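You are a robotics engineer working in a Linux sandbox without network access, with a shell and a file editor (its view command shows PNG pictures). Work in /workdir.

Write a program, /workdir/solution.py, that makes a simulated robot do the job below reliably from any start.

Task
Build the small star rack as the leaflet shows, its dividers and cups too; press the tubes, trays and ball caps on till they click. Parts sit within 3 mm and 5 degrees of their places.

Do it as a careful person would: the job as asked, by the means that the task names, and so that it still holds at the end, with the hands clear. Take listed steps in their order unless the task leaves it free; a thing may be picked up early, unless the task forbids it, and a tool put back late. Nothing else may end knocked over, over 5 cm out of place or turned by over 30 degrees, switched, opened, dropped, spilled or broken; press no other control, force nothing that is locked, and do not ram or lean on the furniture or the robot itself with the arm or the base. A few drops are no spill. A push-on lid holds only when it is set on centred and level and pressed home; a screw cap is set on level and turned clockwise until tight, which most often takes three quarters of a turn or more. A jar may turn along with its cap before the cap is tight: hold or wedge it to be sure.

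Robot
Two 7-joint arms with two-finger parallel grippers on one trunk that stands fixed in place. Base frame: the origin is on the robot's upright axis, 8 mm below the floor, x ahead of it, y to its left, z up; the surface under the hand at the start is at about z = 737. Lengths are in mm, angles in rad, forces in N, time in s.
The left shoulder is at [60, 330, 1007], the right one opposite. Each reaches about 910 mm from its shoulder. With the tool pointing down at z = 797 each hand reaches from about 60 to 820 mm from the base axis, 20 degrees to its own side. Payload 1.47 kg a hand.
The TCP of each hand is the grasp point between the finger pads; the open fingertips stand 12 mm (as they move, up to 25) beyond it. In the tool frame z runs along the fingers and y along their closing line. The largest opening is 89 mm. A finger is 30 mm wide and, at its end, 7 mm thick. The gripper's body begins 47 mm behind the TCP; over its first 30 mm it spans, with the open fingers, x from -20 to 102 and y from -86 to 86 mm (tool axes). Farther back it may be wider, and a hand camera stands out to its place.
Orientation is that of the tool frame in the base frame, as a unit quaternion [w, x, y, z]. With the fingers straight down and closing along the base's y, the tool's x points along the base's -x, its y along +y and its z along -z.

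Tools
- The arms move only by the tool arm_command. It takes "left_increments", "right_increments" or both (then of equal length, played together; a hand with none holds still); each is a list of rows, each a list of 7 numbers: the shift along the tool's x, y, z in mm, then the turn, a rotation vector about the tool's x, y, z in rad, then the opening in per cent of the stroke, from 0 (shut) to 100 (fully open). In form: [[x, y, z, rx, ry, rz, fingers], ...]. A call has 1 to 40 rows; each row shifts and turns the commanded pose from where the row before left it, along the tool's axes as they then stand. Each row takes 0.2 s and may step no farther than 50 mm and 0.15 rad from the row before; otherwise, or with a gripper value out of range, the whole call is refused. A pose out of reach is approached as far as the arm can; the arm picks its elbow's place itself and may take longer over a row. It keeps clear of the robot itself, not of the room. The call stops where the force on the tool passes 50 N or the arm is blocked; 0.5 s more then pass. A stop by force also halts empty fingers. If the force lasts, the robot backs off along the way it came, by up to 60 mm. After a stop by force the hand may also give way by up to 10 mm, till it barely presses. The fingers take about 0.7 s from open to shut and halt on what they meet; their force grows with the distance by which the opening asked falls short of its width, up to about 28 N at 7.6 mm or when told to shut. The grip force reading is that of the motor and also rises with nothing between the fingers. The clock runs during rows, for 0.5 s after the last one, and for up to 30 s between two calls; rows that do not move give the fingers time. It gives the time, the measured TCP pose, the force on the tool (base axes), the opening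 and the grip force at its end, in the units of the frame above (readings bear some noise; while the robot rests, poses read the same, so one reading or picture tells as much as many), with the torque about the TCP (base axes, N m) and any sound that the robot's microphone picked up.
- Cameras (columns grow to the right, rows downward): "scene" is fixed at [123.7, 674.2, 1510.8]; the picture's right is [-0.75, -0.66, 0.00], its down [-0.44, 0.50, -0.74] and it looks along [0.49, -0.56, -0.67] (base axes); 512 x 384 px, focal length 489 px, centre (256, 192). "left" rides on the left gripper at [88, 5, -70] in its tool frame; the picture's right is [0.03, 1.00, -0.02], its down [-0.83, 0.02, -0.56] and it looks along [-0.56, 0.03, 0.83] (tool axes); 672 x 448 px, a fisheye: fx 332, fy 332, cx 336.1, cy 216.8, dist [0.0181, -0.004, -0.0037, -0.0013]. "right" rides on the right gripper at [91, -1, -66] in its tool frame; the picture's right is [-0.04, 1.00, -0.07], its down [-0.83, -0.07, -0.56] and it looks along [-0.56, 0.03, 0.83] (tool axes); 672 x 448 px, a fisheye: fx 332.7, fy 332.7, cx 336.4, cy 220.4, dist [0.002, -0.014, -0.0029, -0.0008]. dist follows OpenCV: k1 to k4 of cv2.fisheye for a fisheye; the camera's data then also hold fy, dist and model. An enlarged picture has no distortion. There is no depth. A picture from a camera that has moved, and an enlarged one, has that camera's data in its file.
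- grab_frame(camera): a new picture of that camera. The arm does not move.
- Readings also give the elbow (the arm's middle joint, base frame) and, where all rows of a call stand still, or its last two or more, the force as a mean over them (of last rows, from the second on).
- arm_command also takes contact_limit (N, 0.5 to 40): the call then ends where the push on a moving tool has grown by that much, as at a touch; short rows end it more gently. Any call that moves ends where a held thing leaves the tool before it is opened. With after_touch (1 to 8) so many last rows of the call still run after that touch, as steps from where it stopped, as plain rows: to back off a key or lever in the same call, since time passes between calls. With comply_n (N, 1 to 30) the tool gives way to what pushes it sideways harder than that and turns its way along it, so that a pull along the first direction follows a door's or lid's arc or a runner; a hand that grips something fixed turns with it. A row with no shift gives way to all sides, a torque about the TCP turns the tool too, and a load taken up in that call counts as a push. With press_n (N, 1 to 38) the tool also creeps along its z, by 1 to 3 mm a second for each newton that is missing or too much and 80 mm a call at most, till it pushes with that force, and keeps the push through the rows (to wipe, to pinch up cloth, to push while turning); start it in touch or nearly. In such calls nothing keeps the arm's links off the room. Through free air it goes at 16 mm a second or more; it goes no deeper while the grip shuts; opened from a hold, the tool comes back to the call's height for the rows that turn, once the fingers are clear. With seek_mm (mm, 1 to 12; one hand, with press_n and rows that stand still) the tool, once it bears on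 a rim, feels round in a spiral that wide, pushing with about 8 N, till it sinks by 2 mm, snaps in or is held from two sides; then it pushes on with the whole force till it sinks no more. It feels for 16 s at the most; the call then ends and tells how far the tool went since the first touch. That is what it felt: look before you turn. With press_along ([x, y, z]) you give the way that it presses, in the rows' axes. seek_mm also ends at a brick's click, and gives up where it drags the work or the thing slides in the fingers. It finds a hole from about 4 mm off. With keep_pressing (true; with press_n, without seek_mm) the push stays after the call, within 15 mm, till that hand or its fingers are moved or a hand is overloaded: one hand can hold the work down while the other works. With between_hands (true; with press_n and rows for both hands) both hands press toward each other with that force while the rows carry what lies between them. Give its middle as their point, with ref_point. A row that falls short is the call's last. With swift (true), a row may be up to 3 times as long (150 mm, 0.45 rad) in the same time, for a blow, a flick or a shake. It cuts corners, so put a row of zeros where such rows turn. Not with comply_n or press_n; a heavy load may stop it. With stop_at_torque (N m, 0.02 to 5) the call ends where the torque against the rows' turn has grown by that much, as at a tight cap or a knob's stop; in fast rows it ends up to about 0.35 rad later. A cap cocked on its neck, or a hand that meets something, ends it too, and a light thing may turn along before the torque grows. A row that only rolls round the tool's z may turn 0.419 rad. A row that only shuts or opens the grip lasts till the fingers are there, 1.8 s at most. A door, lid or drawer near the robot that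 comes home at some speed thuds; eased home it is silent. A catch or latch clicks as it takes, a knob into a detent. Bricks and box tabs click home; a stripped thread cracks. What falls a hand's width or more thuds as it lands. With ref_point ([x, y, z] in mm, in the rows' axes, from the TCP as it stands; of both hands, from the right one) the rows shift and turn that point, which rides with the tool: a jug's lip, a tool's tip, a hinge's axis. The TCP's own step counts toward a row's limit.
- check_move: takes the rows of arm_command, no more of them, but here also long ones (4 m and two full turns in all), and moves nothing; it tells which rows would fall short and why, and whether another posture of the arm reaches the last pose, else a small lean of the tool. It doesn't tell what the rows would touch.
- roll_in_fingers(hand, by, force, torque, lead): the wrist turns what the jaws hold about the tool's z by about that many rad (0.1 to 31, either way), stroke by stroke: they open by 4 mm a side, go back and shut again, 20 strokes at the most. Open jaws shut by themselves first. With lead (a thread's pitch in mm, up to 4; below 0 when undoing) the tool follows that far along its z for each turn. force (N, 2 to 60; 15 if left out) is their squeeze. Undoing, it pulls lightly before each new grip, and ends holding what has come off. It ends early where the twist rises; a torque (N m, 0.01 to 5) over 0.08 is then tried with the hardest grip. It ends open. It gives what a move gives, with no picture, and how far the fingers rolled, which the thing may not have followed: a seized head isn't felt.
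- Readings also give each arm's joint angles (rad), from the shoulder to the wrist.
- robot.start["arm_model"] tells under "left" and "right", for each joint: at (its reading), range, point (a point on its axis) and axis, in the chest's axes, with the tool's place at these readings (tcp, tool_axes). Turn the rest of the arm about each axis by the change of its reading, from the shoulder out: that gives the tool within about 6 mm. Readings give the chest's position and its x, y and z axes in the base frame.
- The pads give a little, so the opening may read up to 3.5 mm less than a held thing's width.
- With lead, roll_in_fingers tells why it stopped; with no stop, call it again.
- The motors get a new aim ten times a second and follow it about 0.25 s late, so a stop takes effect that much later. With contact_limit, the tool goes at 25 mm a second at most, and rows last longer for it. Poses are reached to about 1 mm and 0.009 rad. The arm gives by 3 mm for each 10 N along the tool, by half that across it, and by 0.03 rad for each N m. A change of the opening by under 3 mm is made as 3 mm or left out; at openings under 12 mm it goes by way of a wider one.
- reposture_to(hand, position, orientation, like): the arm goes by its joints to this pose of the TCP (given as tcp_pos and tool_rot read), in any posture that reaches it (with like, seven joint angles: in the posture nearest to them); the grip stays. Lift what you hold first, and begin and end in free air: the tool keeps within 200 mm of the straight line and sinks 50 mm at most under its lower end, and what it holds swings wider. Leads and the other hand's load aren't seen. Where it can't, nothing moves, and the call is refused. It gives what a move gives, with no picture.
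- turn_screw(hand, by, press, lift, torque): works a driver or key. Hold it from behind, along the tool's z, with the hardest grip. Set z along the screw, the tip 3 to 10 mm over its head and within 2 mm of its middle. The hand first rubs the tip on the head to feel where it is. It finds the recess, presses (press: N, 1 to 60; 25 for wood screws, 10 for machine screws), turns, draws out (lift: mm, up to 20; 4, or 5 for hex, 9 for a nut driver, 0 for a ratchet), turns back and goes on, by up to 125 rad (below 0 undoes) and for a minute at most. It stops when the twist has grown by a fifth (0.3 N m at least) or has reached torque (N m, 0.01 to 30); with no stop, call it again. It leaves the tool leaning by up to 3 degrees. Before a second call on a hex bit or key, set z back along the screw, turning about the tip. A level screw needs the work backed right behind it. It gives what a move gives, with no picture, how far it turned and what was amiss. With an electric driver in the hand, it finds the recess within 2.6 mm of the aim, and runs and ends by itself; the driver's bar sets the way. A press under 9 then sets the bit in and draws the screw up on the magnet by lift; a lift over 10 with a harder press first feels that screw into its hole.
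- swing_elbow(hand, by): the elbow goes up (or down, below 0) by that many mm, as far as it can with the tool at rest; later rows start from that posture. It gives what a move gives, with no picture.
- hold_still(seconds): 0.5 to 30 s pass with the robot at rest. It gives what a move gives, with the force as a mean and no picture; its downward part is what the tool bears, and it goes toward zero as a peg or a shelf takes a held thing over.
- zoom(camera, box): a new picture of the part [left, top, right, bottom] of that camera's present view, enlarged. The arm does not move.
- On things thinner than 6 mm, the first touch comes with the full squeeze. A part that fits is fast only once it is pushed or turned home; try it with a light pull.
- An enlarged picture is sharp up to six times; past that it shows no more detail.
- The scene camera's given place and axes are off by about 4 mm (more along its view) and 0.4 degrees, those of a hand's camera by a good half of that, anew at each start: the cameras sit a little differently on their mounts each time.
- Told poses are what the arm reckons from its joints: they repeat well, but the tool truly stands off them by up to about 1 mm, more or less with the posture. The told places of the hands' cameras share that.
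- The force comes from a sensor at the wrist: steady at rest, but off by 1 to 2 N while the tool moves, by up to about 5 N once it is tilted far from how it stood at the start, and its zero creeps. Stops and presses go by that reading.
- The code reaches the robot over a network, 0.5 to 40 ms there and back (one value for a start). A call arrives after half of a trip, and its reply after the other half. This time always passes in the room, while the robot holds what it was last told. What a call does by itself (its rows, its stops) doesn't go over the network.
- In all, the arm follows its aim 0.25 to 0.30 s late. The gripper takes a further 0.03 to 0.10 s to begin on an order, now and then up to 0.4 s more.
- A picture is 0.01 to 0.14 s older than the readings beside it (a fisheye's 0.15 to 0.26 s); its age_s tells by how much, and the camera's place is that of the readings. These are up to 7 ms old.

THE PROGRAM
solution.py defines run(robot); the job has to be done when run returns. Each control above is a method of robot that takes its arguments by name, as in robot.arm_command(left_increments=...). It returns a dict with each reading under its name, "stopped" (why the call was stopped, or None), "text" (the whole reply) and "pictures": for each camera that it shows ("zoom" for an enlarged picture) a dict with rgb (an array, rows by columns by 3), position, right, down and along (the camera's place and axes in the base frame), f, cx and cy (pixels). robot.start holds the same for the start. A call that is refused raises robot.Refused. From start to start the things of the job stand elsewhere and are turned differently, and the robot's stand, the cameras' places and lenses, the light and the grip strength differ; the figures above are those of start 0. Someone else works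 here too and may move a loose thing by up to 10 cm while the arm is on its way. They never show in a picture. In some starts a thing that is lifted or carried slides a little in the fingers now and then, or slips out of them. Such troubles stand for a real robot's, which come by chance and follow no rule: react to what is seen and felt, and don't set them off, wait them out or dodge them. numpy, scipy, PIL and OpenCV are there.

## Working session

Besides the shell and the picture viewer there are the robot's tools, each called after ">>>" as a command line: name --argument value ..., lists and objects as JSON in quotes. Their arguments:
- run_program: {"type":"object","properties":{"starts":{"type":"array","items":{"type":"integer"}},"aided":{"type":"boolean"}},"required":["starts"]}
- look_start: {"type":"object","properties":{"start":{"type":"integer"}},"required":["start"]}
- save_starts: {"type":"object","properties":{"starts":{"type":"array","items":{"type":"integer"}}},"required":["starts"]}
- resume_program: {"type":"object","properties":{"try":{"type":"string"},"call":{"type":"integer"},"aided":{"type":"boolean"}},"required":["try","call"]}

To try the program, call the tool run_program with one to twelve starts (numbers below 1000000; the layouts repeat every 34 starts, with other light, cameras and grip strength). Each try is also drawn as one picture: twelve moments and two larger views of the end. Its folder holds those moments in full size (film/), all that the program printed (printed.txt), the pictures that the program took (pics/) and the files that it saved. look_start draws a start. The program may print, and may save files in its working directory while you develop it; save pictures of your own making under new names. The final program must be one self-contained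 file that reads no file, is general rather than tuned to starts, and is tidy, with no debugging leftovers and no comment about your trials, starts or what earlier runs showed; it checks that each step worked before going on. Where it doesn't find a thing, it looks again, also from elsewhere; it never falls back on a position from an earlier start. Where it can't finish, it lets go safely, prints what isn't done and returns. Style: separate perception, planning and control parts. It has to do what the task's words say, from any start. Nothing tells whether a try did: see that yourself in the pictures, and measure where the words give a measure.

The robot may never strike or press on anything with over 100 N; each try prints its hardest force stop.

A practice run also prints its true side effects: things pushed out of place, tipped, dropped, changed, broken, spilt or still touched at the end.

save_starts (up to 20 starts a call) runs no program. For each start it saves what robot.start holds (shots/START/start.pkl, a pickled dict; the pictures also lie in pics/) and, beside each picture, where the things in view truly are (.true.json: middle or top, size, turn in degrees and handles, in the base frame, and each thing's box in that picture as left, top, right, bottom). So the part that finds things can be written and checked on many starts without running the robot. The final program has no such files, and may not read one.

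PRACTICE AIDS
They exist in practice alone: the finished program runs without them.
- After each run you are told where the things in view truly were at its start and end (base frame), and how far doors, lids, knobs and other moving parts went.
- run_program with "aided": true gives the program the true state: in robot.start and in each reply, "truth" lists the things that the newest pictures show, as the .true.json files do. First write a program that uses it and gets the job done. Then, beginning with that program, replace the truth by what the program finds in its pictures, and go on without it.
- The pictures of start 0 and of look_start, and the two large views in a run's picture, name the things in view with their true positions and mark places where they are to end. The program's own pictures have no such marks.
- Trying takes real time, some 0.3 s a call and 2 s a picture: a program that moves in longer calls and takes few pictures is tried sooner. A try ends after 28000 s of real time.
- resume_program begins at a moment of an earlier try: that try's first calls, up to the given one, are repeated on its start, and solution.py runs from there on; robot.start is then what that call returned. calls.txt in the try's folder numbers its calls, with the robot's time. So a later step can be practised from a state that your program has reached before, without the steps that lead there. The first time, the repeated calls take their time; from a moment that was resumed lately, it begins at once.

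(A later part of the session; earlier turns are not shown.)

```bash
cd /workdir && cat src/40_tracking* src/38_tumbled*; cat lg; cat dev/fv.py
```

```text
# ======================================================================================
# PERCEPTION: what is known of the table, and keeping it up to date
# ======================================================================================

# The support of a fit that tells that a part is there, and of one that leaves no doubt about how it lies.
SURE, CLEAR = 0.42, 0.68
# How far (mm) any point of a part may seem to be from its place in the rack, with the errors of the pictures.
SEATED = 4.5


def fit_held(load, views):
    """Fits a part between the fingers, where it may have slid or turned; the pose is in the base frame."""
    shape, tool = load.part.shape, views[0].tool
    at, pads = tool @ load.held, tool @ pose(load.grasp.pad)
    best = Fit(at)
    for shift, swivel, step in ((3, 4, 0.7), (12, 24, 1.3)):
        if load.part.kind == "cap":
            fit = fit_cap(at, views, tool[:3, :3], [(shift, 2 * (load.grasp.width > 2 * BALL_RADIUS), shift)], 20.0)
        else:
            guess = search_pose(shape, at, views, pads, (shift, 0, shift), (0, swivel, 0), step)
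            guess = search_pose(shape, guess, views, pads, (0, 0, 0), (2 * (load.part.kind != "tube"), 0, 0), 0.7)
            free = Freedom(pads, (shift / 2, 0.3, shift / 2), (1.5, swivel / 2, 1))
            fit = refine_pose(shape, guess, views, free, at, (1.4, 0.9, 0.6, 0.4))
        if fit.support > best.support + 0.03:
            best = fit
        if best.support > 0.7:
            break
    return best


class Scene:
    """The board and the parts that are on it or in the rack; a part that is held or lost is not among them."""

    def __init__(self):
        self.board, self.parts = level_pose(505, 0, BOARD_GUESS), []

    @property
    def built(self):
        return [part for part in self.parts if part.seat is not None]

    @property
    def loose(self):
        return [part for part in self.parts if part.seat is None]

    @property
    def rack(self):
        return self.built[0].at @ inverse(self.built[0].seat)

    @property
    def top_tray(self):
        return [part for part in self.built if part.kind == "tray"][-1]

    def others(self, part):
        return [other for other in self.parts if other is not part]

    def bears(self, part):
        """Whether a loose part lies on or in the rack."""
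        if not self.built:
            return False
        hull = apply(inverse(self.rack) @ part.at, HULLS[part.kind])
        return hull[:, 2].min() > PEG and (np.abs(hull.mean(0)[:2]) < POSTS[0] + 30).all()

    def move_rack(self, rack):
        for part in self.built:
            part.at = rack @ part.seat

    def missing(self, held=()):
        """How many of each colour and kind are not accounted for."""
        known = [(part.colour, part.kind) for part in self.parts + list(held)]
        return {sort: count - known.count(sort) for sort, count in KIT.items() if known.count(sort) < count}

    def floors(self, cells, in_trays=True):
        """Where a part may rest, as heights, each with the cells that it covers: board, table and the trays' insides."""
        trays = [(tray.at[2, 3] + FLOOR_TOP, (np.abs((cells - tray.at[:2, 3]) @ tray.at[:2, :2]) < POSTS[0] - 5).all(-1))
                 for tray in self.parts if in_trays and tray.kind == "tray"]
        local, top = (cells - self.board[:2, 3]) @ self.board[:2, :2], self.board[2, 3]
        outside, bare = (np.abs(local) - BOARD_HALF).max(-1), ~np.any([covers for _, covers in trays], 0)
        return [(top, bare & (outside < 4)), (top - BOARD_THICKNESS, bare & (outside > 0) & on_bare_table(local))] + trays

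    def find(self, views, held=(), middle=None, half=(310, 560)):
        """Adds the missing parts that some views show, within a window."""
        overhead = Overhead(views, self.board, self.board[:2, 3] if middle is None else middle[:2], half)
        for (colour, kind), count in self.missing(held).items():
            floors = self.floors(overhead.cells, middle is not None and kind != "tray")
            self.parts += find_parts(overhead, colour, kind, count, self.parts, floors)

    def level_board(self):
        """Takes the board's height from the parts that stand on it, which tell it better than its rim."""
        feet = [part.at[2, 3] for part in self.loose if part.kind != "tray" and tilt_of(part.at) < 0.1]
        feet = [foot for foot in feet if abs(foot - self.board[2, 3]) < 4]
        if len(feet) > 3:
            self.board = shifted(self.board, Z * (np.median(feet) - self.board[2, 3]))

    def least_seen(self, views, hint):
        """The spot on the table near a hint that the views show least."""
        spots = apply(self.board, grid(steps(220, 20), steps(500, 20), [12]))
        seen = sum(trust(view, spots, view.project(spots)) * ~view.mask(self.parts).blockers.hides(spots, view.eye) for view in views)
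        merit = np.exp(-length(spots[:, :2] - hint[:2]) / 220) / (0.25 + seen)
        for part in self.parts:
            merit[part.shape.distance(apply(inverse(part.at), spots)) < 8] = 0
        return spots[ndimage.uniform_filter(merit.reshape(23, -1), 5, mode="constant").argmax()]

    def come_to_rest(self, kind, at, sight=Z):
        """A pose set right: levelled if it is nearly a usual one, and on a floor if one is near along a line of sight."""
        middle = apply(at, PROBES[kind].mean(0))
        ups = [(at @ move)[:3, :3] @ rest[2, :3] for rest, _ in RESTS[kind] for move in SYMMETRIES[kind]]
        level = pose(middle, swing(max(ups, key=lambda up: up[2]), Z)) @ shifted(at, -middle)
        rest = level if offset_between(kind, level, at) < 3.5 else at
        skin = apply(rest, SKINS[kind])
        outside = (np.abs(apply(inverse(self.board), skin)[:, :2]) - BOARD_HALF).max(1)
        bounds = [np.max(self.board[2, 3] - BOARD_THICKNESS * (outside > doubt) - skin[:, 2]) for doubt in (-4, 4)]
        in_trays = [height - skin[:, 2].min() for height, covers in self.floors(middle[:2])[2:] if covers]
        gap = min([np.clip(0, *bounds)] + in_trays, key=abs)
        return shifted(rest, sight * gap / sight[2]) if abs(gap) < (7.5 if kind == "cap" else 3.5 * (rest is level)) else at

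    def sightings(self, view, held):
        """The colours of missing parts that a view shows, each with its spot."""
        return [(colour, spot) for colour, kind in self.missing(held)
                for spot in Silhouette(view, self.board, colour, self.parts).patches(LEAST_AREA[kind])[:2]]

    def find_tumbled(self, views, held, colour, spot):
        """Adds the missing part of a colour that views from several sides show at a spot, and gives it, or None."""
        silhouettes = [Silhouette(view, self.board, colour, self.parts) for view in views]
        fits = {kind: fit_tumbled(kind, silhouettes, spot) for other, kind in self.missing(held) if other == colour}
        kind = max(fits, key=lambda kind: fits[kind].support)
        if fits[kind].support < SURE or fits[kind].count < 60:
            return None
        part = Part(colour, kind, self.come_to_rest(kind, fits[kind].at))
        part.studied = True
        self.parts.append(part)
        return part

    def refit(self, part, view):
        """Fits a loose part again in a close view, and tells whether it is there as it was thought to be."""
        views = [view.mask(self.others(part))]
        if part.kind == "cap":
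            fit = fit_cap(part.at, views, swing(Z, part.middle - view.eye), [(20, 20, 0), (2, 2, 16)], 1.5)
            fit.at = self.come_to_rest(part.kind, fit.at, view.eye - part.middle)
        else:
            fit = fit_resting(part.kind, part.at, views, 6, not part.studied)
        if part.studied and fit.support < CLEAR:
            fit = refine_pose(part.shape, fit.at, views, Freedom(pose(part.middle), (2, 2, 1), (3, 3, 3)))
        if fit.support < (SURE + 0.1 if part.studied else CLEAR) or fit.count < 30:
            return False
        part.at, part.examined = fit.at, True
        return True

    def forget_moved(self, view, target):
        """Drops the loose parts near a target that a view should show, and does not."""
        for part in self.loose:
            if part is not target and length(part.middle - target.middle) < 220:
                view.mask(self.others(part))
                before = edge_support(part.shape, part.at, [view])
                points = apply(part.at, PROBES[part.kind])
                in_sight = view.holds(view.project(points), 20) & ~view.blockers.hides(points, view.eye, 2.0)
                if in_sight.mean() > 0.7 and before.support < 0.33 and view.scale(part.middle) > 1.1:
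                    if fit_resting(part.kind, part.at, [view], 5, False).support < 0.33:
                        self.parts.remove(part)

    def fit_rack(self, views, also=(), without=None):
        """Fits the rack by its top tray and the tubes on it, and tells whether it is still there."""
        built = [part for part in self.built if part is not without]
        level = max(part.seat[2, 3] for part in built if part.kind == "tray")
        shape, top = Shape(), [part for part in built if part.kind in ("tray", "tube") and part.seat[2, 3] > level - 1]
        for part in top:
            shape.add(part.shape, part.seat)
        for view in views:
            view.mask([part for part in self.parts if part not in top] + list(also))
        middle = apply(self.rack, Z * (level + RIM))
        frame = level_pose(*middle, yaw_of(self.rack))
        rack = frame @ pose(-Z * (level + RIM))
        for shift, yaw, step in ((3, 1.5, 0.8), (14, 8, 1.8)):
            guess = search_pose(shape, rack, views, frame, (shift, shift, 0), (0, 0, yaw), step)
            guess = search_pose(shape, guess, views, frame, (2, 2, 3), (0, 0, 0), 0.8)
            fit = refine_pose(shape, guess, views, Freedom(frame, (shift, shift, 1.5), (0.3, 0.3, yaw)), rack)
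            if fit.support > SURE + 0.1:
                break
        if fit.support > SURE:
            self.move_rack(fit.at)
        return fit.support > SURE

    def find_rack(self, view):
        """Finds the rack by its top tray where it has been moved farther, and tells whether it has."""
        tray = self.top_tray
        overhead = Overhead([view], self.board, tray.middle[:2], (260, 260))
        found = find_parts(overhead, tray.colour, "tray", 1, self.loose, [(tray.at[2, 3], True)])
        if found:
            self.move_rack(nearest_like("tray", found[0].at, tray.at) @ inverse(tray.seat))
        return bool(found)

    def fit_seated(self, part, views):
        """Fits a part that should be at its seat, apart from the rest of the rack."""
        for view in views:
            view.mask(self.others(part))
        frame = part.at @ pose(Z * {"cup": HOOK_UNDERSIDE, "tray": PEG}.get(part.kind, 0))
        round_ = part.kind in ROUND
        guess = search_pose(part.shape, shifted(part.at, Z * 3), views, frame, (0, 0, 6), (3, 3, 0), 0.7)
        free = Freedom(frame, (0.4, 0.4, 4) if round_ else (1, 1, 4), (1.5, 1.5, 0) if round_ else (2, 2, 1))
        return refine_pose(part.shape, guess, views, free, part.at, (1.4, 0.9, 0.6, 0.4))

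    def is_seated(self, part, views):
        fit = self.fit_seated(part, views)
        return fit.support > 0.55 and offset_between(part.kind, part.at, fit.at) < SEATED


# ======================================================================================
# PERCEPTION: parts that have fallen, and may lie or lean in any way
# ======================================================================================

FAR = 1e4
LEAST_AREA = {"cap": 150, "tube": 250, "divider": 250, "cup": 700, "tray": 4000}


def depth_map(view, parts):
    """For each pixel, how far away the nearest of some parts is."""
    depth = np.full(view.size[::-1], FAR, np.float32)
    for part in parts:
        points = apply(part.at, SKINS[part.kind])
        pixels = view.project(points)
        inside = view.holds(pixels)
        columns, rows = np.rint(pixels[inside]).astype(int).T
        np.minimum.at(depth, (rows, columns), length(points[inside] - view.eye).astype(np.float32))
    return cv2.erode(depth, np.ones((3, 3)))


class Silhouette:
    """For each pixel of a view a vote: 1 for a colour that no known part accounts for, -1 for another colour."""

    def __init__(self, view, board, colour, known):
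        self.view, self.board, self.depth = view.mask(known), board, depth_map(view, known)
        alike = cv2.erode(depth_map(view, [part for part in known if part.colour == colour]), np.ones((5, 5))) < FAR
        cues = colour_cues(view, board)
        votes = 0 if cues is None else np.minimum(3 * cues[..., CUES.index(colour)] - 1, 1)
        self.votes = (votes * view.open_pixels() * ~alike).astype(np.float32)

    def votes_on(self, points):
        pixels = self.view.project(points)
        in_front = length(points - self.view.eye) < sample(self.depth, pixels, cv2.INTER_NEAREST) + 4
        return sample(self.votes, pixels) * in_front * self.view.holds(pixels)

    def patches(self, least):
        """Where the colour covers at least so many square mm of the table or the trays; the largest patch comes first."""
        labels, count = ndimage.label(cv2.morphologyEx(self.votes, cv2.MORPH_OPEN, np.ones((3, 3))) > 0.2)
        found = []
        for (rows, columns) in ndimage.value_indices(labels, ignore_value=0).values():
            rays = self.view.rays(np.c_[columns, rows])
            reach = np.minimum(self.depth[rows, columns], (self.view.eye[2] - self.board[2, 3]) / np.maximum(-rays[:, 2], 1e-3))
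            spot = np.median(self.view.eye + (reach[:, None] - 10) * rays, 0)
            area = np.sum((reach / self.view.focal[0]) ** 2)
            if area > least and on_bare_table(apply(inverse(self.board), spot)):
                found.append((area, spot))
        return [spot for _, spot in sorted(found, key=lambda pair: -pair[0])]


def on_bare_table(local):
    """Whether points, in the board's frame, are over the table and away from the leaflet and the things at its ends."""
    x, y = local[..., 0], local[..., 1]
    return (-x < BOARD_HALF[0] + 55) & (x < BOARD_HALF[0] + np.where(y > 50, 35, 220)) & (np.abs(y) < BOARD_HALF[1] + 150)


def sphere_of_directions(count):
    heights, angles = 1 - (2 * np.arange(count) + 1) / count, np.arange(count) * 2.399963
    return np.c_[np.sqrt(1 - heights ** 2)[:, None] * np.c_[np.cos(angles), np.sin(angles)], heights]


def fit_cap(at, views, axes, reaches, doubt):
    """Fits a cap in any attitude: first its ball, within some reaches along some axes, then the way its sleeve points.

    The sleeve may be hidden behind the ball, so it keeps the way of the guess unless the edges outweigh a doubt."""
    shape, ball, frame = SHAPES["cap"], Shape().ball(0 * Z, BALL_RADIUS), pose(apply(at, BALL), axes)
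    for shifts in reaches:
        frame = search_pose(ball, frame, views, frame, shifts, (0, 0, 0), 0.9)
    sizes = np.max(reaches, 0) / 2 + 0.3
    frame = refine_pose(ball, frame, views, Freedom(frame, sizes, (0, 0, 0))).at

    def merit(fit):
        return (fit.support - 0.5) * fit.count - doubt * angle_between(fit.at[:3, 2], at[:3, 2]) ** 0.7

    fits = [edge_support(shape, pose(frame[:3, 3], swing(Z, up)) @ pose(-BALL), views[-1:], tolerance=1.0)
            for up in (at[:3, 2], *sphere_of_directions(400))]
    free = Freedom(frame, np.minimum(sizes, 1.5), (6, 6, 6))
    return max((refine_pose(shape, fit.at, views, free) for fit in fits[:1] + sorted(fits, key=merit)[-8:]), key=merit)


def agreement(silhouettes, points):
    """How much the views speak for a part at each point; one view that sees nothing there outweighs the rest."""
    votes = np.array([silhouette.votes_on(points) for silhouette in silhouettes])
    local = apply(inverse(silhouettes[0].board), points)
    sunk = local[..., 2] < -2 - BOARD_THICKNESS * (np.abs(local[..., :2]) > BOARD_HALF).any(-1)
    return np.where(sunk, -1, np.maximum(votes, 0).mean(0) + 0.6 * np.minimum(votes.min(0), 0))


def climb(score, poses, radius):
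    """Improves each of many poses by random steps that grow smaller; gives the poses, the best first."""
    random, rows = np.random.default_rng(0), np.arange(len(poses))
    for size in np.geomspace(3 + radius / 10, 0.7, 16):
        moves = np.tile(np.eye(4), (len(poses), 14, 1, 1))
        moves[:, 1:8, :3, 3] = random.normal(0, size, (len(poses), 7, 3))
        moves[:, 6:, :3, :3] = Rotation.from_rotvec(random.normal(0, size / radius, (8 * len(poses), 3))).as_matrix().reshape(-1, 8, 3, 3)
        tries = poses[:, None] @ moves
        poses = tries[rows, score(tries.reshape(-1, 4, 4)).reshape(len(poses), -1).argmax(1)]
    return poses[np.argsort(-score(poses))]


def fit_tumbled(kind, silhouettes, spot):
    """Fits a part in any attitude near a spot: first into its silhouettes, then to the edges of the same views."""
    views, shape, hull = [silhouette.view for silhouette in silhouettes], SHAPES[kind], HULLS[kind]
    points = np.random.default_rng(0).permutation(SKINS[kind])[:140]
    middle, radius = points.mean(0), length(hull - hull.mean(0)).max()
    cells = spot + grid(*[np.linspace(-1, 1, 41) * (radius + 35)] * 3).reshape(41, 41, 41, 3)
    filled = ndimage.gaussian_filter(np.maximum(agreement(silhouettes, cells), 0), 1)
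    if filled.max() < 0.15:
        return Fit(pose(spot))
    labels = ndimage.label(filled > 0.6 * filled.max())[0]
    centre = cells[labels == labels.flat[filled.argmax()]].mean(0)

    def score(poses):
        return agreement(silhouettes, apply_each(poses, points - middle)).mean(1)

    poses = np.array([pose(centre, swing(Z, up)) for up in sphere_of_directions(150)])
    poses = (poses[:, None] @ spins(1 if kind in ROUND else 16)).reshape(-1, 4, 4)
    guesses = []
    for at in climb(score, poses[np.argsort(-score(poses))[:40 if kind in ROUND else 120]], radius) @ pose(-middle):
        if len(guesses) < 14 and all(offset_between(kind, at, other) > 0.25 * radius for other in guesses):
            guesses.append(at)
    fits = [refine_pose(shape, at, views, Freedom(at @ pose(middle), (3, 3, 3), (8, 8, 8 * (kind not in ROUND))), None, (3, 2, 1.4, 0.9), 250)
            for at in guesses]
    merits = [fit.support for fit in fits] + 0.5 * score(np.array([fit.at for fit in fits]) @ pose(middle))
    return fits[merits.argmax()]


#!/bin/bash
# lg RUN START FROM TO [all]: log lines between two times
f=$(printf "/workdir/runs/%03d_start%s/log.txt" $1 $2)
awk -v a=${3:-0} -v b=${4:-99999} '($1+0>=a && $1+0<=b) || $2 !~ /^#/' $f | { if [ -z "$5" ]; then grep -v "   go \|SEARCH\|   opening"; else cat; fi; } | sed -E 's/ +/ /g; s/\[ /[/g; s/ \]/]/g; s/-0\. /0 /g; s/([0-9])\. /\1 /g' | cut -c1-${W:-170}
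exec(open('/workdir/dev/dv.py').read())
# usage: fv.py RUN:START k... ; overlays of logged fits
ims=[]; r=None
for a in sys.argv[1:]:
    if ':' in a: r=a; continue
    raw=a.endswith('r'); last=a.rstrip('r').endswith('z'); k=int(a.rstrip('rz'))
    for f in fits(r,ks=[k]):
        for v in f['views'][-1:] if last else f['views']:
            items=[(SHAPES[f['kind']],f['at'])] if 'kind' in f else [(SHAPES[p[1]],p[2]) for p in f['parts']+f['new']]
            im=overlay(v,[] if raw else items,1,most=900)
            H=int(os.environ.get("H",448)); im=cv2.resize(im,None,fx=H/im.shape[0],fy=H/im.shape[0],interpolation=cv2.INTER_AREA)
            cv2.putText(im,'%s f%d %s'%(r,k,f['tag']),(5,15),0,.5,(255,255,255)); ims.append(im)
save('a.png',ims,min(len(ims),1400//max(i.shape[1] for i in ims)))
```

```bash
cd /workdir && W=135 ./lg 34 79 1425 1950 | head -120
```

```text
1429.7 #1028 SET_DOWN
1436.8 #1031 HEARD thud
1436.8 #1031 STOP stopped in row 12 (right hand): the held thing left the tool; the commanded pose is now the measured one
1436.8 #1031 RECOVER the white cap is not in the right hand
1436.8 #1031 == STEP 9 white cap cpu 163
1440.2 #1034 find f194 white cap [499 -393 738.] t83 missing {}
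1444.9 #1038 refit white cap f195 True s0.96 [503 -382 736.7] tilt 83 moved [-0.7 -0.4 0.2] r[-34.4 -98.4 13.3]
1444.9 #1038 pick? white cap [499 -394 738.] right grasp 17 w21 lean 27 slant 0.00 cost 6.1
1452.6 #1042 refit white cap f196 True s0.80 [504.3 -381.5 736.7] tilt 83 moved [1.4 0.5 0.] r[-5 -14 0.2]
1452.6 #1042 pick? white cap [500 -393 738.] right grasp 14 w21 lean 25 slant 0.00 cost 5.0
1460.4 #1046 refit white cap f197 True s0.96 [503.5 -382 736.7] tilt 83 moved [-0.9 -0.5 -0.] r[5.1 14 -0.7]
1460.4 #1046 pick? white cap [499 -394 738.] right grasp 17 w21 lean 27 slant 0.00 cost 5.1
1468.3 #1050 refit white cap f198 True s0.83 [504.6 -381.6 736.7] tilt 83 moved [1.2 0.4 0.] r[-5.1 -14 0.7]
1468.3 #1050 pick? white cap [500 -393 738.] right grasp 14 w21 lean 25 slant 0.00 cost 5.0
1476.2 #1054 refit white cap f199 True s0.97 [503.9 -382.4 736.7] tilt 83 moved [-0.8 -0.8 0.] r[0 0 0.1]
1482.0 #1056 feel r 5.0 left 0.0 off [0.4 0.5 -0.7] r[-0.1 0.1 -0.1] F [0 -0.3 1.1]
1484.5 #1058 feel r 5 left 0.0 off [0.5 -0.4 -0.9] r[-0.1 0.1 -0.1] F [-0.4 -0.3 0.9]
1486.9 #1061 held cap f200 s0.76 n216 moved [-0.5 0.4 0.2] r[12.9 0 6.4]
1489.5 #1063 SEAT
1495.4 #1067 rack f201 True s0.80 moved [0.5 0.6 0.2] r[0.2 -0.4 -0.1] tilt 0.31
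1495.4 #1068 register True s0.60 [0 0.2 -2.]
1495.4 #1068 held cap f202 s0.73 n274 moved [0.1 -0.6 0.2] r[-132.9 2.3 -83.7]
1500.5 #1073 settle 5 [0.2 -0.1 0.] r[0.2 0.2 -0.4]
1503.0 #1074 feel r 10.0 left 0.0 off [-0.1 -0.1 0.4] r[-0.1 -0.4 0.1] F [-0.1 -0.3 1.3]
1503.0 #1076 held cap f203 s0.86 n144 moved [-0.8 0.1 0.5] r[10.8 -2.1 6.2]
1506.4 #1078 FINISH
1506.4 #1078 PRESS
1510.7 #1081 rack f204 True s0.81 moved [-0.1 -1.2 0.9] r[-0.1 0.2 0.1] tilt 0.06
1514.0 #1083 feel r 3.0 left 6.2 off [0.2 0.2 6.2] r[0 -0.2 -0.] F [-0.4 -0.2 1.3]
1514.0 #1083 F [-0.4 -0.2 1.3] [607.5 -141.4 1042.4]
1515.7 #1084 F [0.1 -0.3 13.9] [606.9 -141.2 1041.5]
1517.3 #1085 HEARD snap
1519.8 #1087 == STEP 9 white cap cpu 173
1523.9 #1091 refit white cap f205 False s0.43 [851 -25.7 728.6] tilt 83 moved [0 0 0.] r[0 0 0.]
1523.9 #1091 RECOVER the white cap does not lie as it seemed to
1523.9 #1091 == STEP 9 white cap cpu 174
1534.0 #1095 find f206 white cap [812 -43 730.] t82 missing {}
1543.9 #1100 refit white cap f207 True s0.46 [805.5 -33.2 728.7] tilt 83 moved [5.5 8.3 0.1] r[0 0.1 2.5]
1543.9 #1100 pick? white cap [818 -34 730.] None
1543.9 #1100 RELAY white cap
1543.9 #1100 pick? white cap [818 -34 730.] None
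1543.9 #1100 MAKE_ROOM white cap
1543.9 #1100 SHOVE_RACK
1543.9 #1100 DRAG
1543.9 #1100 STUDY
1559.2 #1112 tumbled f208 white [818 -33.7 730.2] None
1559.2 #1112 RECOVER no hand can get at the white cap
1559.2 #1112 == STEP 9 white cap cpu 181
1570.7 #1116 find f209 white cap [813 -34 730.] t82 missing {}
1581.8 #1122 refit white cap f210 True s0.49 [806.4 -34.2 728.7] tilt 83 moved [6.1 -0.9 0.1] r[14.9 -0.9 -0.4]
1581.8 #1122 pick? white cap [819 -35 730.] None
1581.8 #1122 RELAY white cap
1581.8 #1122 pick? white cap [819 -35 730.] None
1581.8 #1122 MAKE_ROOM white cap
1581.8 #1122 SHOVE_RACK
1581.8 #1122 DRAG
1581.8 #1122 STUDY
1596.4 #1133 tumbled f211 white [818.8 -35.2 730.2] None
1596.4 #1133 RECOVER no hand can get at the white cap
1596.4 #1133 == STEP 9 white cap cpu 187
1607.0 #1137 find f212 white cap [812 -42 730.] t82 missing {}
1618.3 #1143 refit white cap f213 True s0.38 [805.5 -33.4 728.7] tilt 83 moved [5.8 7.5 0.1] r[14.9 -0.9 2.6]
1618.3 #1143 pick? white cap [818 -34 730.] None
1618.3 #1143 RELAY white cap
1618.3 #1143 pick? white cap [818 -34 730.] None
1618.3 #1143 MAKE_ROOM white cap
1618.3 #1143 SHOVE_RACK
1618.3 #1143 DRAG
1618.3 #1143 STUDY
1627.1 #1151 RECOVER no arm can get there
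1627.1 #1151 == STEP 9 white cap cpu 192
1638.4 #1156 find f214 white cap [813 -42 730.] t82 missing {}
1648.8 #1161 refit white cap f215 True s0.49 [806.1 -33.7 728.7] tilt 83 moved [5.8 7.5 0.1] r[0 0.1 -0.]
1648.8 #1161 pick? white cap [819 -35 730.] None
1648.8 #1161 RELAY white cap
1648.8 #1161 pick? white cap [819 -35 730.] None
1648.8 #1161 MAKE_ROOM white cap
1648.8 #1161 SHOVE_RACK
1648.8 #1161 DRAG
1648.8 #1161 STUDY
1657.6 #1169 RECOVER no arm can get there
1657.6 #1169 == STEP 9 white cap cpu 198
1668.2 #1173 find f216 white cap [812 -42 730.] t82 missing {}
1678.4 #1178 refit white cap f217 True s0.41 [805.9 -33.8 728.7] tilt 83 moved [6.1 6.8 0.1] r[0 0.1 1.9]
1678.4 #1178 pick? white cap [818 -34 730.] None
1678.4 #1178 RELAY white cap
1678.4 #1178 pick? white cap [818 -34 730.] None
1678.4 #1178 MAKE_ROOM white cap
1678.4 #1178 SHOVE_RACK
1678.4 #1178 DRAG
1678.4 #1178 STUDY
1692.7 #1189 tumbled f218 white [818.4 -34.3 730.2] None
1692.7 #1189 RECOVER no hand can get at the white cap
1692.7 #1189 == STEP 9 white cap cpu 204
1703.2 #1193 find f219 white cap [812 -42 730.] t82 missing {}
1713.4 #1198 refit white cap f220 True s0.72 [805.9 -33.7 737.8] tilt 90 moved [6 7.5 9.2] r[3.4 6.8 1.1]
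1713.4 #1198 pick? white cap [818 -34 738.] None
1713.4 #1198 RELAY white cap
1713.4 #1198 pick? white cap [818 -34 738.] None
1713.4 #1198 MAKE_ROOM white cap
1713.4 #1198 SHOVE_RACK
1713.4 #1198 DRAG
1713.4 #1198 STUDY
1728.0 #1209 tumbled f221 white [818.4 -34.4 737.8] None
1728.0 #1209 RECOVER no hand can get at the white cap
1728.0 #1209 == STEP 9 white cap cpu 211
1739.2 #1213 find f222 white cap [813 -40 730.] t82 missing {}
1749.4 #1218 refit white cap f223 True s0.41 [805.5 -32.7 728.7] tilt 83 moved [4.6 7 0.1] r[14.9 -0.9 1.1]
1749.4 #1218 pick? white cap [818 -34 730.] None
1749.4 #1218 RELAY white cap
1749.4 #1218 pick? white cap [818 -34 730.] None
1749.4 #1218 MAKE_ROOM white cap
1749.4 #1218 SHOVE_RACK
1749.4 #1218 DRAG
1749.4 #1218 STUDY
1757.6 #1226 RECOVER no arm can get there
1757.6 #1226 == STEP 9 white cap cpu 216
1767.9 #1230 find f224 white cap [813 -33 730.] t82 missing {}
1778.0 #1235 refit white cap f225 True s0.74 [805.9 -33.2 740.6] tilt 91 moved [5.1 -1.5 12.] r[6.5 7.8 1.8]
1778.0 #1235 pick? white cap [818 -34 740.] None
```

```bash
cd /workdir && ls runs/034_start79 | grep -v "^v[0-9]" | head -20; W=150 ./lg 34 79 0 60 | head -20;  W=135 ./lg 34 79 1250 1430 | grep -v "feel\| F \|settle\|rack f\|register" | head -60
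```

```text
calls.txt
film
film.png
fits.pkl
log.txt
pics
printed.txt
solution.py
 12.1 #2 reposture_to
 41.6 #27 find f1 pink tray [592 -35 764.] t0; orange tray [660 -347 765.] t1; purple cup [422 251 754.] t0; purple cup [403 -403 754.] t0; blue tube 
1250.9 #923 held cap f178 s0.97 n130 moved [-0.3 0 0.3] r[0.9 -1.1 1.3]
1254.2 #925 FINISH
1254.2 #925 PRESS
1269.6 #929 reposture_to
1286.4 #938 HEARD snap
1289.1 #940 == STEP 9 white cap cpu 143
1302.6 #946 refit white cap f180 True s0.98 [339.7 -264.9 728.7] tilt 83 moved [1.6 0.8 -0.2] r[49.8 -108 -12.9]
1302.6 #946 pick? white cap [334 -254 730.] None
1302.6 #946 RELAY white cap
1302.6 #946 pick? white cap [334 -254 730.] right grasp 1 w30 lean 17 slant -0.03 cost 6.1
1310.5 #950 refit white cap f181 True s0.98 [339.4 -265.4 728.7] tilt 83 moved [-0.3 -0.5 0.] r[0 0 -0.7]
1310.5 #950 pick? white cap [334 -254 730.] right grasp 0 w30 lean 17 slant -0.03 cost 5.8
1321.6 #957 held cap f182 s0.90 n212 moved [-0.5 0 -0.6] r[-0.7 -3.4 0.4]
1325.4 #959 SET_DOWN
1331.0 #963 held cap f183 s0.92 n200 moved [2.5 -1.2 0.3] r[45.8 139.3 0.5]
1346.5 #972 refit white cap f184 True s0.95 [627.6 -249.3 736.7] tilt 83 moved [-1.4 0.7 0.] r[0 0 -0.9]
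1346.5 #972 pick? white cap [627 -262 738.] right grasp 10 w21 lean 57 slant -0.00 cost 2.0
1349.7 #976 refit white cap f185 True s0.95 [628.1 -249.8 736.7] tilt 83 moved [0.5 -0.5 -0.] r[0 0 0.9]
1349.7 #976 pick? white cap [628 -262 738.] right grasp 10 w21 lean 57 slant 0.00 cost 1.9
1360.2 #983 held cap f186 s0.88 n148 moved [-1.2 0 0.8] r[2 -0.3 5.4]
1360.2 #983 SEAT
1366.4 #987 held cap f188 s0.97 n148 moved [-0.6 1.4 0.] r[34.3 -0.1 71.3]
1373.8 #995 held cap f189 s0.88 n152 moved [0.1 0 -0.1] r[-0.5 -1 -2.5]
1377.0 #997 FINISH
1377.0 #997 PRESS
1386.2 #1004 HEARD snap
1388.7 #1006 == STEP 9 white cap cpu 155
1392.9 #1010 refit white cap f191 True s0.92 [377.6 -348.3 736.7] tilt 83 moved [5.1 0.9 -0.1] r[-13.7 -5.8 -2.6]
1392.9 #1010 pick? white cap [389 -344 738.] None
1392.9 #1010 RELAY white cap
1392.9 #1010 pick? white cap [389 -344 738.] right grasp 0 w30 lean 7 slant -0.13 cost 4.4
1400.2 #1014 refit white cap f192 True s0.97 [377.6 -349 736.7] tilt 83 moved [0 -0.7 0.] r[0 0 0.9]
1400.2 #1014 pick? white cap [389 -344 738.] right grasp 0 w30 lean 15 slant -0.06 cost 4.5
1412.1 #1022 held cap f193 s0.86 n138 moved [-0.9 0.4 1.7] r[0.6 -15.5 6.3]
1429.7 #1028 SET_DOWN
```

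```bash
cd /workdir && H=300 python dev/fv.py 34:79 205z 206 207z 208
```

```text
(no output)
```

View /workdir/tmp/a.png

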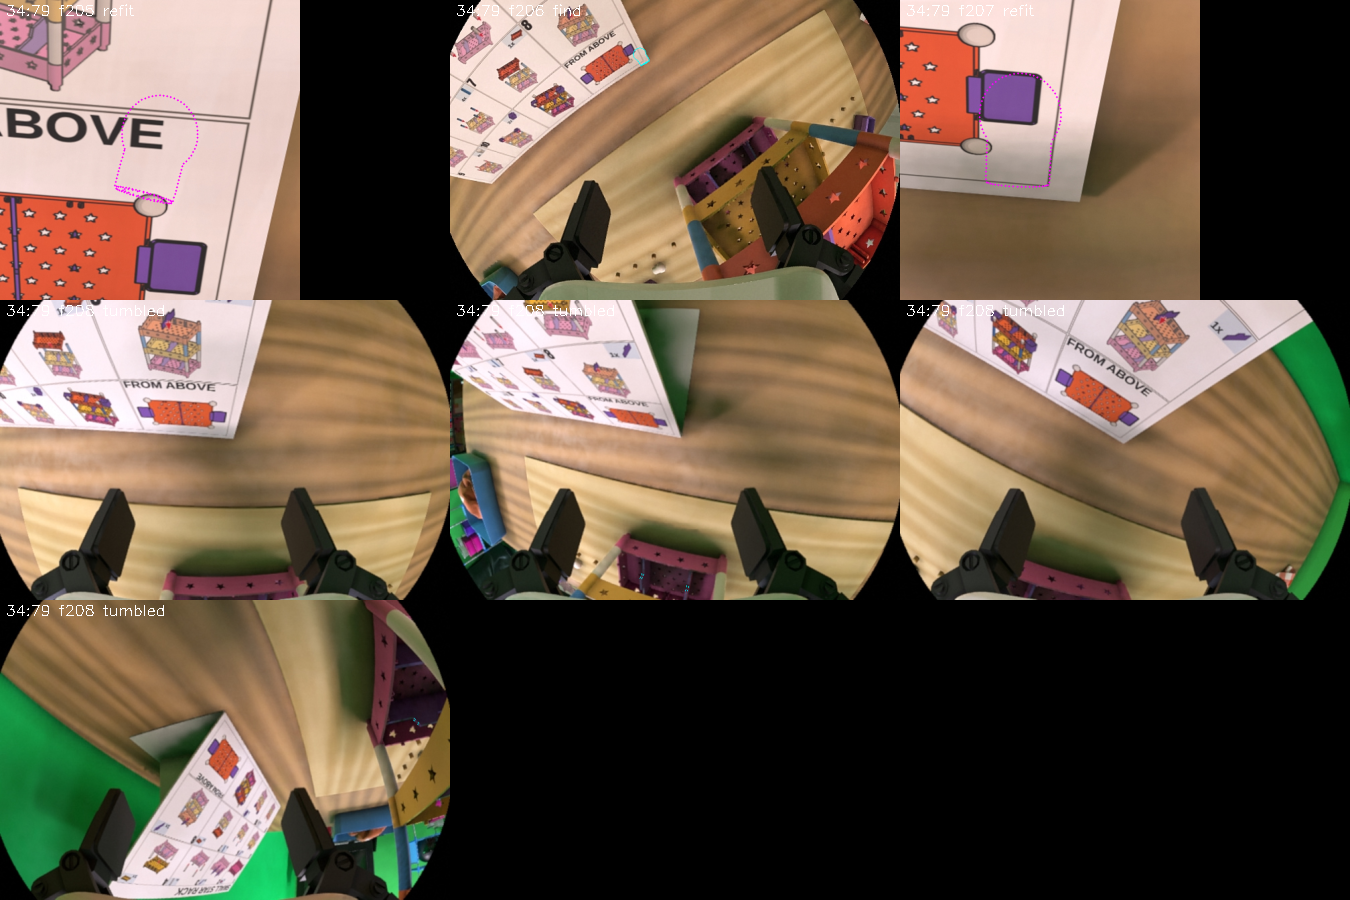

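```bash
cd /workdir && cat src/35_finding*; grep -m1 "find f1 " runs/034_start79/log.txt | tr ';' '\n' | grep cap; cat dev/dv.py
```

```text
# ======================================================================================
# PERCEPTION: finding the board and the parts in pictures from above
# ======================================================================================

def trust(view, points, pixels):
    """How much a view counts at each point: most from nearby and from straight above."""
    way = view.eye - points
    return sample(view.open_pixels(), pixels) * (np.maximum(way[..., 2], 0) * 300 / np.sum(way * way, -1)) ** 2


LIGHT_AND_HUES = np.array([(1, 1, 1), (7, -7, 0), (0, 7, -7)]).T / 3


def find_board(views):
    """The board's pose, from the rim of its top, all round which the colour changes in the same way."""
    xs, ys = np.arange(100, 940, 4.0), np.arange(-740, 740, 4.0)
    points = grid(xs, ys, [BOARD_GUESS]).reshape(len(xs), len(ys), 3)
    rise, total = 0.0, 0.03
    for view in views:
        pixels = view.project(points)
        weight = cv2.erode(trust(view, points, pixels), np.ones((5, 5)))[..., None]
        colours = cv2.GaussianBlur(np.log(sample(view.tones, pixels)) @ LIGHT_AND_HUES, (0, 0), 1)
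        slope = np.concatenate(np.gradient(colours, axis=(0, 1)), -1)
        rise, total = rise + weight * slope / (length(slope)[..., None] + 0.015), total + weight
    rise = cv2.GaussianBlur((rise / total).astype(np.float32), (0, 0), 1)
    rim, inward, yaws = BOARD.points[::2], np.cross(Z, BOARD.tangents[::2]), steps(16, 1) * DEG
    rows, columns = slice(55, 155), slice(120, 250)
    scores = np.zeros((len(yaws), *points[rows, columns].shape))
    for score, yaw in zip(scores, yaws):
        for (i, j, _), (a, b, _) in zip(np.rint(rim @ turn(Z * yaw).T / 4).astype(int), inward @ turn(Z * yaw).T):
            window = np.roll(rise, (-i, -j), (0, 1))[rows, columns]
            score += a * window[..., :3] + b * window[..., 3:]
    scores, best = length(scores), Fit(None)
    for k, i, j in sorted(np.argwhere(scores == ndimage.maximum_filter(scores, 7)), key=lambda peak: -scores[tuple(peak)])[:6]:
        at = level_pose(*points[rows, columns][i, j], yaws[k])
        at = search_pose(BOARD, at, views, at, (6, 6, 16), (0, 0, 0.8), 2.0)
        fit = refine_pose(BOARD, at, views, Freedom(at, [4, 4, 4], [0, 0, 1]), reaches=(4, 3, 2, 1.5))
        best = fit if fit.support > best.support + 0.08 else best
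    return best


HUES = {"purple": (-25, 24), "pink": (24, 75), "orange": (82, 163), "yellow": (165, 205)}
CUES = ["purple", "pink", "orange", "yellow", "blue", "white"]
CELL, LAYER = 2.0, 4.0
TIPPED = turn(Y * 90 * DEG)

# The ways that each kind may rest on a floor, its middle over the origin, and after what turn each looks the same.
RESTS = {
    "tray": [(pose(), 180)],
    "tube": [(pose(), 0), (pose((-35, 0, TUBE_RADIUS), TIPPED), 180)],
    "cap": [(pose(), 0), (pose((-14, 0, 8.3), turn(Y * 83 * DEG)), 360)],
    "divider": [(pose(), 180), (pose((-18, 0, 1.55), TIPPED), 360)],
    "cup": [(pose(), 180), (pose((-23, 0, 19), TIPPED), 360), (pose((0, 23, 28), turn(X * 90 * DEG)), 360)],
}
# Points of each kind that show its colour from most sides.
PROBES = {
    "tray": np.vstack([grid([-88, 88], [-60, -30, 0, 30, 60], [42]), grid([-50, 0, 50], [-60, 60], [42]), grid([-60, 60], [-35, 35], [14])]),
    "tube": np.vstack([Shape().ring(0, 0, 69.5, 6.8, 8).points, grid([0], [0], [5, 20, 35, 50, 62])]),
    "cap": np.vstack([Shape().ring(0, 0, BALL_HEIGHT, 7, 6).points, Shape().ring(0, 0, 3, 5.5, 4).points, grid([0], [0], [10, 24])]),
    "divider": np.vstack([grid([0], [-53, -35, 0, 35, 53], [4, 26]), grid([0], [-10, 10], [39])]),
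    "cup": np.vstack([grid([-16, 16], [-24, 0, 24], [4, 42]), grid([0], [-26, 26], [42])]),
}


class Part:
    """A part of the kit. Once it is in the rack, seat is its pose on the base tray; it is home when that is checked."""

    def __init__(self, colour, kind, at):
        self.colour, self.kind, self.at, self.shape = colour, kind, at, SHAPES[kind]
        self.seat, self.home, self.examined, self.studied, self.waits = None, False, False, False, False

    def __str__(self):
        return f"{self.colour} {self.kind}"

    @property
    def middle(self):
        return apply(self.at, PROBES[self.kind].mean(0))


def colour_cues(view, board):
    """For each pixel, how much it looks like each colour of the kit; colours are taken against the board's."""
    logs = np.log(cv2.GaussianBlur(view.rgb.astype(np.float32), (0, 0), 0.9) + 6)
    points = apply(board, grid(steps(170, 6), steps(395, 6), [0]))
    pixels = view.project(points)
    weights = trust(view, points, pixels)
    if not weights.any():
        return None
    wood = sample(logs, pixels[weights > 0.15 * weights.max()])
    reference = np.median(wood, 0)
    for _ in range(3):
        off = (wood - reference).std(1)
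        reference = np.median(wood[off <= 1.2 * np.median(off)], 0)
    red, green, blue = np.moveaxis(logs - reference, -1, 0)
    hue, chroma = np.arctan2(red - green, blue - green) / DEG, np.hypot(red - green, blue - green)
    cues = {name: np.clip(((high - low) / 2 - np.abs(wrap(hue - (low + high) / 2, 360))) / 6 + 0.7, 0, 1)
            * np.clip((chroma - 0.12) / (0.55 if name in ("yellow", "orange") else 0.25), 0, 1) for name, (low, high) in HUES.items()}
    cues["blue"] = np.clip((blue - red - 0.5) / 0.35, 0, 1) * np.clip((green - red - 0.08) / 0.15, 0, 1)
    cues["white"] = (np.clip((1.12 * blue - 0.68 * red - 0.08 * green - 0.06) / 0.28, 0, 1) * (1 - cues["blue"])
                     * np.clip((0.1 + green - red) / 0.08, 0, 1) * np.clip((green + 0.6) / 0.3, 0, 1))
    return np.stack([cues[name] for name in CUES], -1).astype(np.float32)


class Overhead:
    """Colour cues of several views, brought together in level layers over a window of the table."""

    def __init__(self, views, board, middle, half):
        self.board, self.layers = board, {}
        self.cues = [(view, cues) for view in views for cues in [colour_cues(view, board)] if cues is not None]
        self.xs, self.ys = (np.arange(m - h, m + h, CELL) for m, h in zip(middle, half))
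        self.cells = grid(self.xs, self.ys).reshape(len(self.xs), len(self.ys), 2)

    def layer(self, height):
        """The mean cues at about a height, from 0 to 255: colours by rows by columns."""
        level = round((height - self.board[2, 3]) / LAYER)
        if level not in self.layers:
            size = self.cells.shape[1::-1]
            xs, ys = (cv2.resize(self.cells[..., k], (size[0] // 5, size[1] // 5)) for k in (0, 1))
            points = np.dstack([xs, ys, np.full_like(xs, self.board[2, 3] + level * LAYER)])
            total, weights = 0.0, 0.02
            for view, cues in self.cues:
                pixels = view.project(points).astype(np.float32)
                weight = cv2.resize(trust(view, points, pixels).astype(np.float32), size)[..., None]
                pixels = cv2.resize(pixels, size)
                seen = np.dstack([cv2.remap(np.ascontiguousarray(half), pixels, None, cv2.INTER_LINEAR) for half in np.dsplit(cues, 2)])
                total, weights = total + weight * seen, weights + weight
            self.layers[level] = np.ascontiguousarray(np.moveaxis(255 * total / weights + 0.5, -1, 0), np.uint8)
        return self.layers[level]

    def mean_cue(self, colour, points):
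        """For each cell, the mean cue at these points, taken from that cell."""
        total = np.zeros(self.cells.shape[:2], np.uint16)
        rows, columns = total.shape
        for x, y, z in points:
            i, j = round(x / CELL), round(y / CELL)
            total[max(-i, 0):rows - max(i, 0), max(-j, 0):columns - max(j, 0)] += \
                self.layer(z)[CUES.index(colour), max(i, 0):rows + min(i, 0), max(j, 0):columns + min(j, 0)]
        return total / np.float32(255 * len(points))

    def propose(self, colour, kind, floors, count):
        """The likeliest poses of a kind on some floors, each a height with the cells where it is the floor."""
        found = []
        for (rest, period), (height, where) in itertools.product(RESTS[kind], floors):
            inside = apply(shifted(rest, Z * height), PROBES[kind])
            half = np.abs(inside[:, :2]).max(0) + (20 if kind == "tray" else 10)
            around = np.array(rounded_rectangle(*half, half.min() * 0.6, Z * inside[:, 2].mean()))[::2 if period == 0 else 1]
            yaws = np.arange(0, max(period, 1), min(30, 280 / half.max())) * DEG
            best, which = np.full(self.cells.shape[:2], -1.0, np.float32), np.zeros(self.cells.shape[:2], int)
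            for k, yaw in enumerate(yaws):
                score = self.mean_cue(colour, inside @ turn(Z * yaw).T) - 0.7 * self.mean_cue(colour, around @ turn(Z * yaw).T)
                which[score > best] = k
                best = np.maximum(best, score)
            peaks = (best == ndimage.maximum_filter(best, 2 * round(min(half.min(), 25) / CELL / 1.3) + 1)) & (best > 0.12) & where
            found += [(best[i, j], level_pose(*self.cells[i, j], height, yaws[which[i, j]]) @ rest)
                      for i, j in sorted(np.argwhere(peaks), key=lambda cell: -best[tuple(cell)])[:count]]
        return sorted(found, key=lambda pair: -pair[0])


def best_views(views, point, count=4):
    weights = [float(trust(view, point, view.project(point))) for view in views]
    return [views[k] for k in np.argsort(weights)[::-1][:count] if weights[k] > 0.12 * max(weights)]


def spun(at, centre, yaw):
    """A pose turned about the upright through a point."""
    return level_pose(*centre, yaw) @ shifted(at, -centre)


def fit_resting(kind, at, views, reach, turned=True):
    """Fits a part that rests on a floor near a guess; with turned, also the ways round that look much the same."""
    shape, middle = SHAPES[kind], apply(at, PROBES[kind].mean(0))
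    upright = tilt_of(at) < 0.3
    round_ = upright and kind in ROUND
    ways = {"tray": 2, "cup": 2, "cap": 1 if upright else 6}.get(kind, 1) if turned else 1
    slack = 0 if round_ else {"tray": 4, "divider": 6, "cup": 12, "tube": 10, "cap": 30}[kind]
    step = max(0.6, 1.1 / max(view.scale(middle) for view in views))
    fits = []
    for way in range(ways):
        guess = search_pose(shape, spun(at, middle, 2 * math.pi * way / ways), views, pose(middle), (reach, reach, 0), (0, 0, slack),
                            step * (1.6 if kind == "tray" else 1))
        if kind == "tray":
            guess = search_pose(shape, guess, views, pose(middle), (2, 2, 6), (4, 4, 0), 1.6 * step)
        free = Freedom(pose(middle), (3, 3, 3 if kind == "tray" else 0.5), (2, 2, 2) if kind == "tray" else (0.2, 0.2, slack))
        fits.append(refine_pose(shape, guess, views, free, reaches=(2 * step, 1.2 * step, 0.7 * step), most=400))
    return max(fits, key=lambda fit: fit.support)


def clashes(part, others):
    """Whether a part would fill room that another one takes."""
    return any(length(part.middle - other.middle) < 200
               and (other.shape.distance(apply(inverse(other.at) @ part.at, PROBES[part.kind])) < 0.5).mean() > 0.15 for other in others)


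def colour_share(overhead, part, colour):
    """How much of a colour the views show on a part."""
    points = apply(part.at, PROBES[part.kind])
    total, weights = 0.0, 1e-6
    for view, cues in overhead.cues:
        pixels = view.project(points)
        weight = trust(view, points, pixels) * ~view.blockers.hides(points, view.eye)
        total, weights = total + weight @ sample(cues[..., CUES.index(colour)], pixels), weights + weight.sum()
    return total / weights


def find_parts(overhead, colour, kind, count, known, floors):
    """Up to so many parts of one colour and kind that are not known yet."""
    views, rated = [view.mask(known) for view, _ in overhead.cues], []
    for score, at in overhead.propose(colour, kind, floors, 2 * count + 3):
        part = Part(colour, kind, at)
        near = best_views(views, part.middle)
        if not near or clashes(part, known) or (kind == "tray" and any(merit > 1.2 for merit, _ in rated)):
            continue
        fit = fit_resting(kind, at, near, 6)
        part.at, share = fit.at, colour_share(overhead, Part(colour, kind, fit.at), colour)
        usual = tilt_of(fit.at) < 0.3 or kind == "cap"
        if fit.support > 0.38 and fit.count > 40 and share > 0.35:
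            outside = (np.abs(apply(inverse(overhead.board), part.middle)[:2]) - BOARD_HALF).max()
            doubt = 0.2 * (len(near) < 2) + 0.2 * np.clip(outside / 60, 0, 1) * (kind != "tray")
            rated.append((fit.support + 0.5 * score + 0.3 * share + 0.15 * usual - doubt, part))
    found = []
    for _, part in sorted(rated, key=lambda pair: -pair[0]):
        if len(found) < count and not clashes(part, known + found):
            found.append(part)
    return found


 white cap [401. 144. 738.] t83
 white cap [ 333. -254.  730.] t82
 white cap [463. 186. 737.] t82
 white cap [ 384. -344.  738.] t82 missing {('yellow', 'tray'): 1}
"""dev helper: loads src parts into one namespace"""
import glob,pickle,json,sys,time,os
for _f in sorted(glob.glob('/workdir/src/*.py')): exec(compile(open(_f).read(),_f,'exec'))
np.set_printoptions(precision=2,suppress=True,linewidth=170)
def load(*runs):
    return {r[:3]+p['name']:p for r in runs for p in pickle.load(open(f'/workdir/runs/{r}/shots.pkl','rb'))}
def save(f,ims,cols=None):
    cols=cols or len(ims); h=max(i.shape[0] for i in ims); w=max(i.shape[1] for i in ims)
    M=np.zeros((h*((len(ims)+cols-1)//cols),w*cols,3),np.uint8)
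    for k,i in enumerate(ims): M[k//cols*h:k//cols*h+i.shape[0],k%cols*w:k%cols*w+i.shape[1]]=i if i.ndim==3 else i[...,None]
    cv2.imwrite(f if f[0]=='/' else '/workdir/tmp/'+f,M[...,::-1])
def overlay(view,items,s=1,crop=None,most=1500):
    im=cv2.resize(view.rgb,None,fx=s,fy=s,interpolation=cv2.INTER_CUBIC); allp=[]
    for k,(sh,at) in enumerate(items):
        p,t=visible_edges(sh,at,view,most)
        if len(p)==0: continue
        u=(view.project(apply(at,p))+0.5)*s-0.5; allp.append(u)
        for q in np.round(u).astype(int): cv2.circle(im,(int(q[0]),int(q[1])),int(im.shape[0]>500)*2,(255,0,255) if im.shape[0]>500 else (0,255,255),-1)
    if crop and allp:
        u=np.vstack(allp); lo=np.maximum(u.min(0)-crop,0).astype(int); hi=(u.max(0)+crop).astype(int); im=im[lo[1]:hi[1],lo[0]:hi[0]]
    return im
def fitdims(make,P,free,obs,iters=8,reaches=None,percam=(0.3,0.03),handeye=True,posesig=None,verbose=True):
    """obs: list of dict(at=pose, views=[View]); fits the dims, the poses, a common hand-eye change and small per-view changes"""
    P=dict(P); reaches=reaches or [2,1.5,1,1,0.7,0.5,0.4,0.4,0.3,0.3]
    views=[v for o in obs for v in o['views']]; nv=len(views); nd=len(free); no=len(obs); n=nd+6*no+6+6*nv
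    HE=np.zeros(6); PV=np.zeros((nv,6)); base=[v.camera.copy() for v in views]; P0=dict(P)
    for reach in reaches:
        N=np.zeros((n,n)); g=np.zeros(n); res=[]; j=0
        for io,o in enumerate(obs):
            at=o['at']; mk=o.get('make',make); sh=mk(P); alt=[mk({**P,k:P[k]+1e-4}) for k in free]
            for v in o['views']:
                eye=apply(inverse(at),v.eye); p,t=sh.outline(eye)
                ok=v.holds(v.project(apply(at,p)),6)&(length(np.cross(unit(p-eye),t))>0.3); idx=np.flatnonzero(ok); idx=idx[~sh.hides(p[idx],eye)]; idx=idx[~v.blockers.hides(apply(at,p[idx]),v.eye,1.0)]
                if len(idx)>5:
                    W=apply(at,p[idx]); off,w,sl=edge_terms(v,W,t[idx]@at[:3,:3].T,reach)
                    J=np.zeros((len(idx),n))
                    for k,a in enumerate(alt):
                        q=a.outline(eye)[0]
                        if len(q)==len(p): J[:,k]=(sl*((q[idx]-p[idx])@at[:3,:3].T)).sum(1)*1e4
                    J[:,nd+6*io:nd+6*io+6]=(sl[:,None]@Freedom(at,[1]*3,[1]*3).slopes(W))[:,0]
                    c=-(sl[:,None]@Freedom(v.camera,[1]*3,[1]*3).slopes(W))[:,0]
                    J[:,nd+6*no:nd+6*no+6]=c; J[:,nd+6*no+6+6*j:nd+6*no+12+6*j]=c
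                    w=w*0.2; N+=J.T@(J*w[:,None]); g+=J.T@(w*off); res.append(np.sqrt((w*off**2).sum()/w.sum()))
                j+=1
        sig=np.r_[[3]*nd,np.tile(posesig if posesig is not None else [5,5,5,.05,.05,.1],no),([2]*3+[.005]*3) if handeye else [1e-4]*3+[1e-6]*3,np.tile([percam[0]]*3+[percam[1]*DEG]*3,nv)]
        cur=np.r_[[P[k]-P0[k] for k in free],np.zeros(6*no),HE,PV.ravel()]
        N+=np.diag(sig**-2.); g-=cur/sig**2; d=np.linalg.solve(N,g)
        for k,name in enumerate(free): P[name]+=d[k]
        for io,o in enumerate(obs): e=d[nd+6*io:nd+6*io+6]; o['at']=o['at']@pose(e[:3],turn(e[3:]))
        HE+=d[nd+6*no:nd+6*no+6]; PV+=d[nd+6*no+6:].reshape(-1,6)
        for v,b,e in zip(views,base,PV): v.camera=b@pose(HE[:3]+e[:3],turn(HE[3:]+e[3:]))
    sd=np.sqrt(np.diag(np.linalg.inv(N)))
    if verbose:
        print('rms',np.round(res,2)); print(' '.join('%s=%.2f(%.2f)'%(k,P[k],s) for k,s in zip(free,sd)))
        print('handeye',HE[:3],HE[3:]/DEG,'perview rms',np.sqrt((PV[:,:3]**2).mean(0)),np.sqrt((PV[:,3:]**2).mean(0))/DEG)
        for o in obs: print('pose',o['at'][:3,3],turn_of(o['at'])/DEG)
    return P,pose(HE[:3],turn(HE[3:])),PV
def survey(run):
    d=pickle.load(open(f'/workdir/runs/{run}/survey.pkl','rb')); views=[]
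    for o in d['views']:
        v=View(o['picture'],inverse(o['told'])@o['mount']); v.tool=v.told@inverse(o['told']); v.hand=Shape().add(hand_shape(o['opening'],o['mount']),v.tool); v.mask([]); v.side=o['side']; views.append(v)
    return views,d
def rundir(r):
    g=glob.glob('/workdir/runs/%03d_start%s'%(int(r.split(':')[0]),r.split(':')[1])); return g[0]
def mkview(d,m):
    rgb=cv2.imread('%s/v%04d.jpg'%(d,m['n']))[...,::-1].copy(); T=m['told']
    pic=dict(rgb=rgb,right=T[:3,0],down=T[:3,1],along=T[:3,2],position=T[:3,3],f=m['focal'][0],fy=m['focal'][1],cx=m['centre'][0]+.5,cy=m['centre'][1]+.5)
    if m['lens'] is not None: pic.update(dist=m['lens'],model='fisheye')
    v=View(pic); v.camera=m['camera']; v.tool=m['tool']; v.hand.add_solids(hand_shape(m["opening"]),v.tool); v.blockers.frames,v.blockers.halves,v.blockers.rounds=m['solids']; v.meta=m
    return v
def fits(r,tag=None,kind=None,ks=None):
    d=rundir(r); out=[]
    for f in pickle.load(open(d+'/fits.pkl','rb'))['fits']:
        if (tag and f['tag']!=tag) or (kind and f.get('kind')!=kind) or (ks and f['k'] not in ks): continue
        f['views']=[mkview(d,m) for m in f['views']]; out.append(f)
    return out
```

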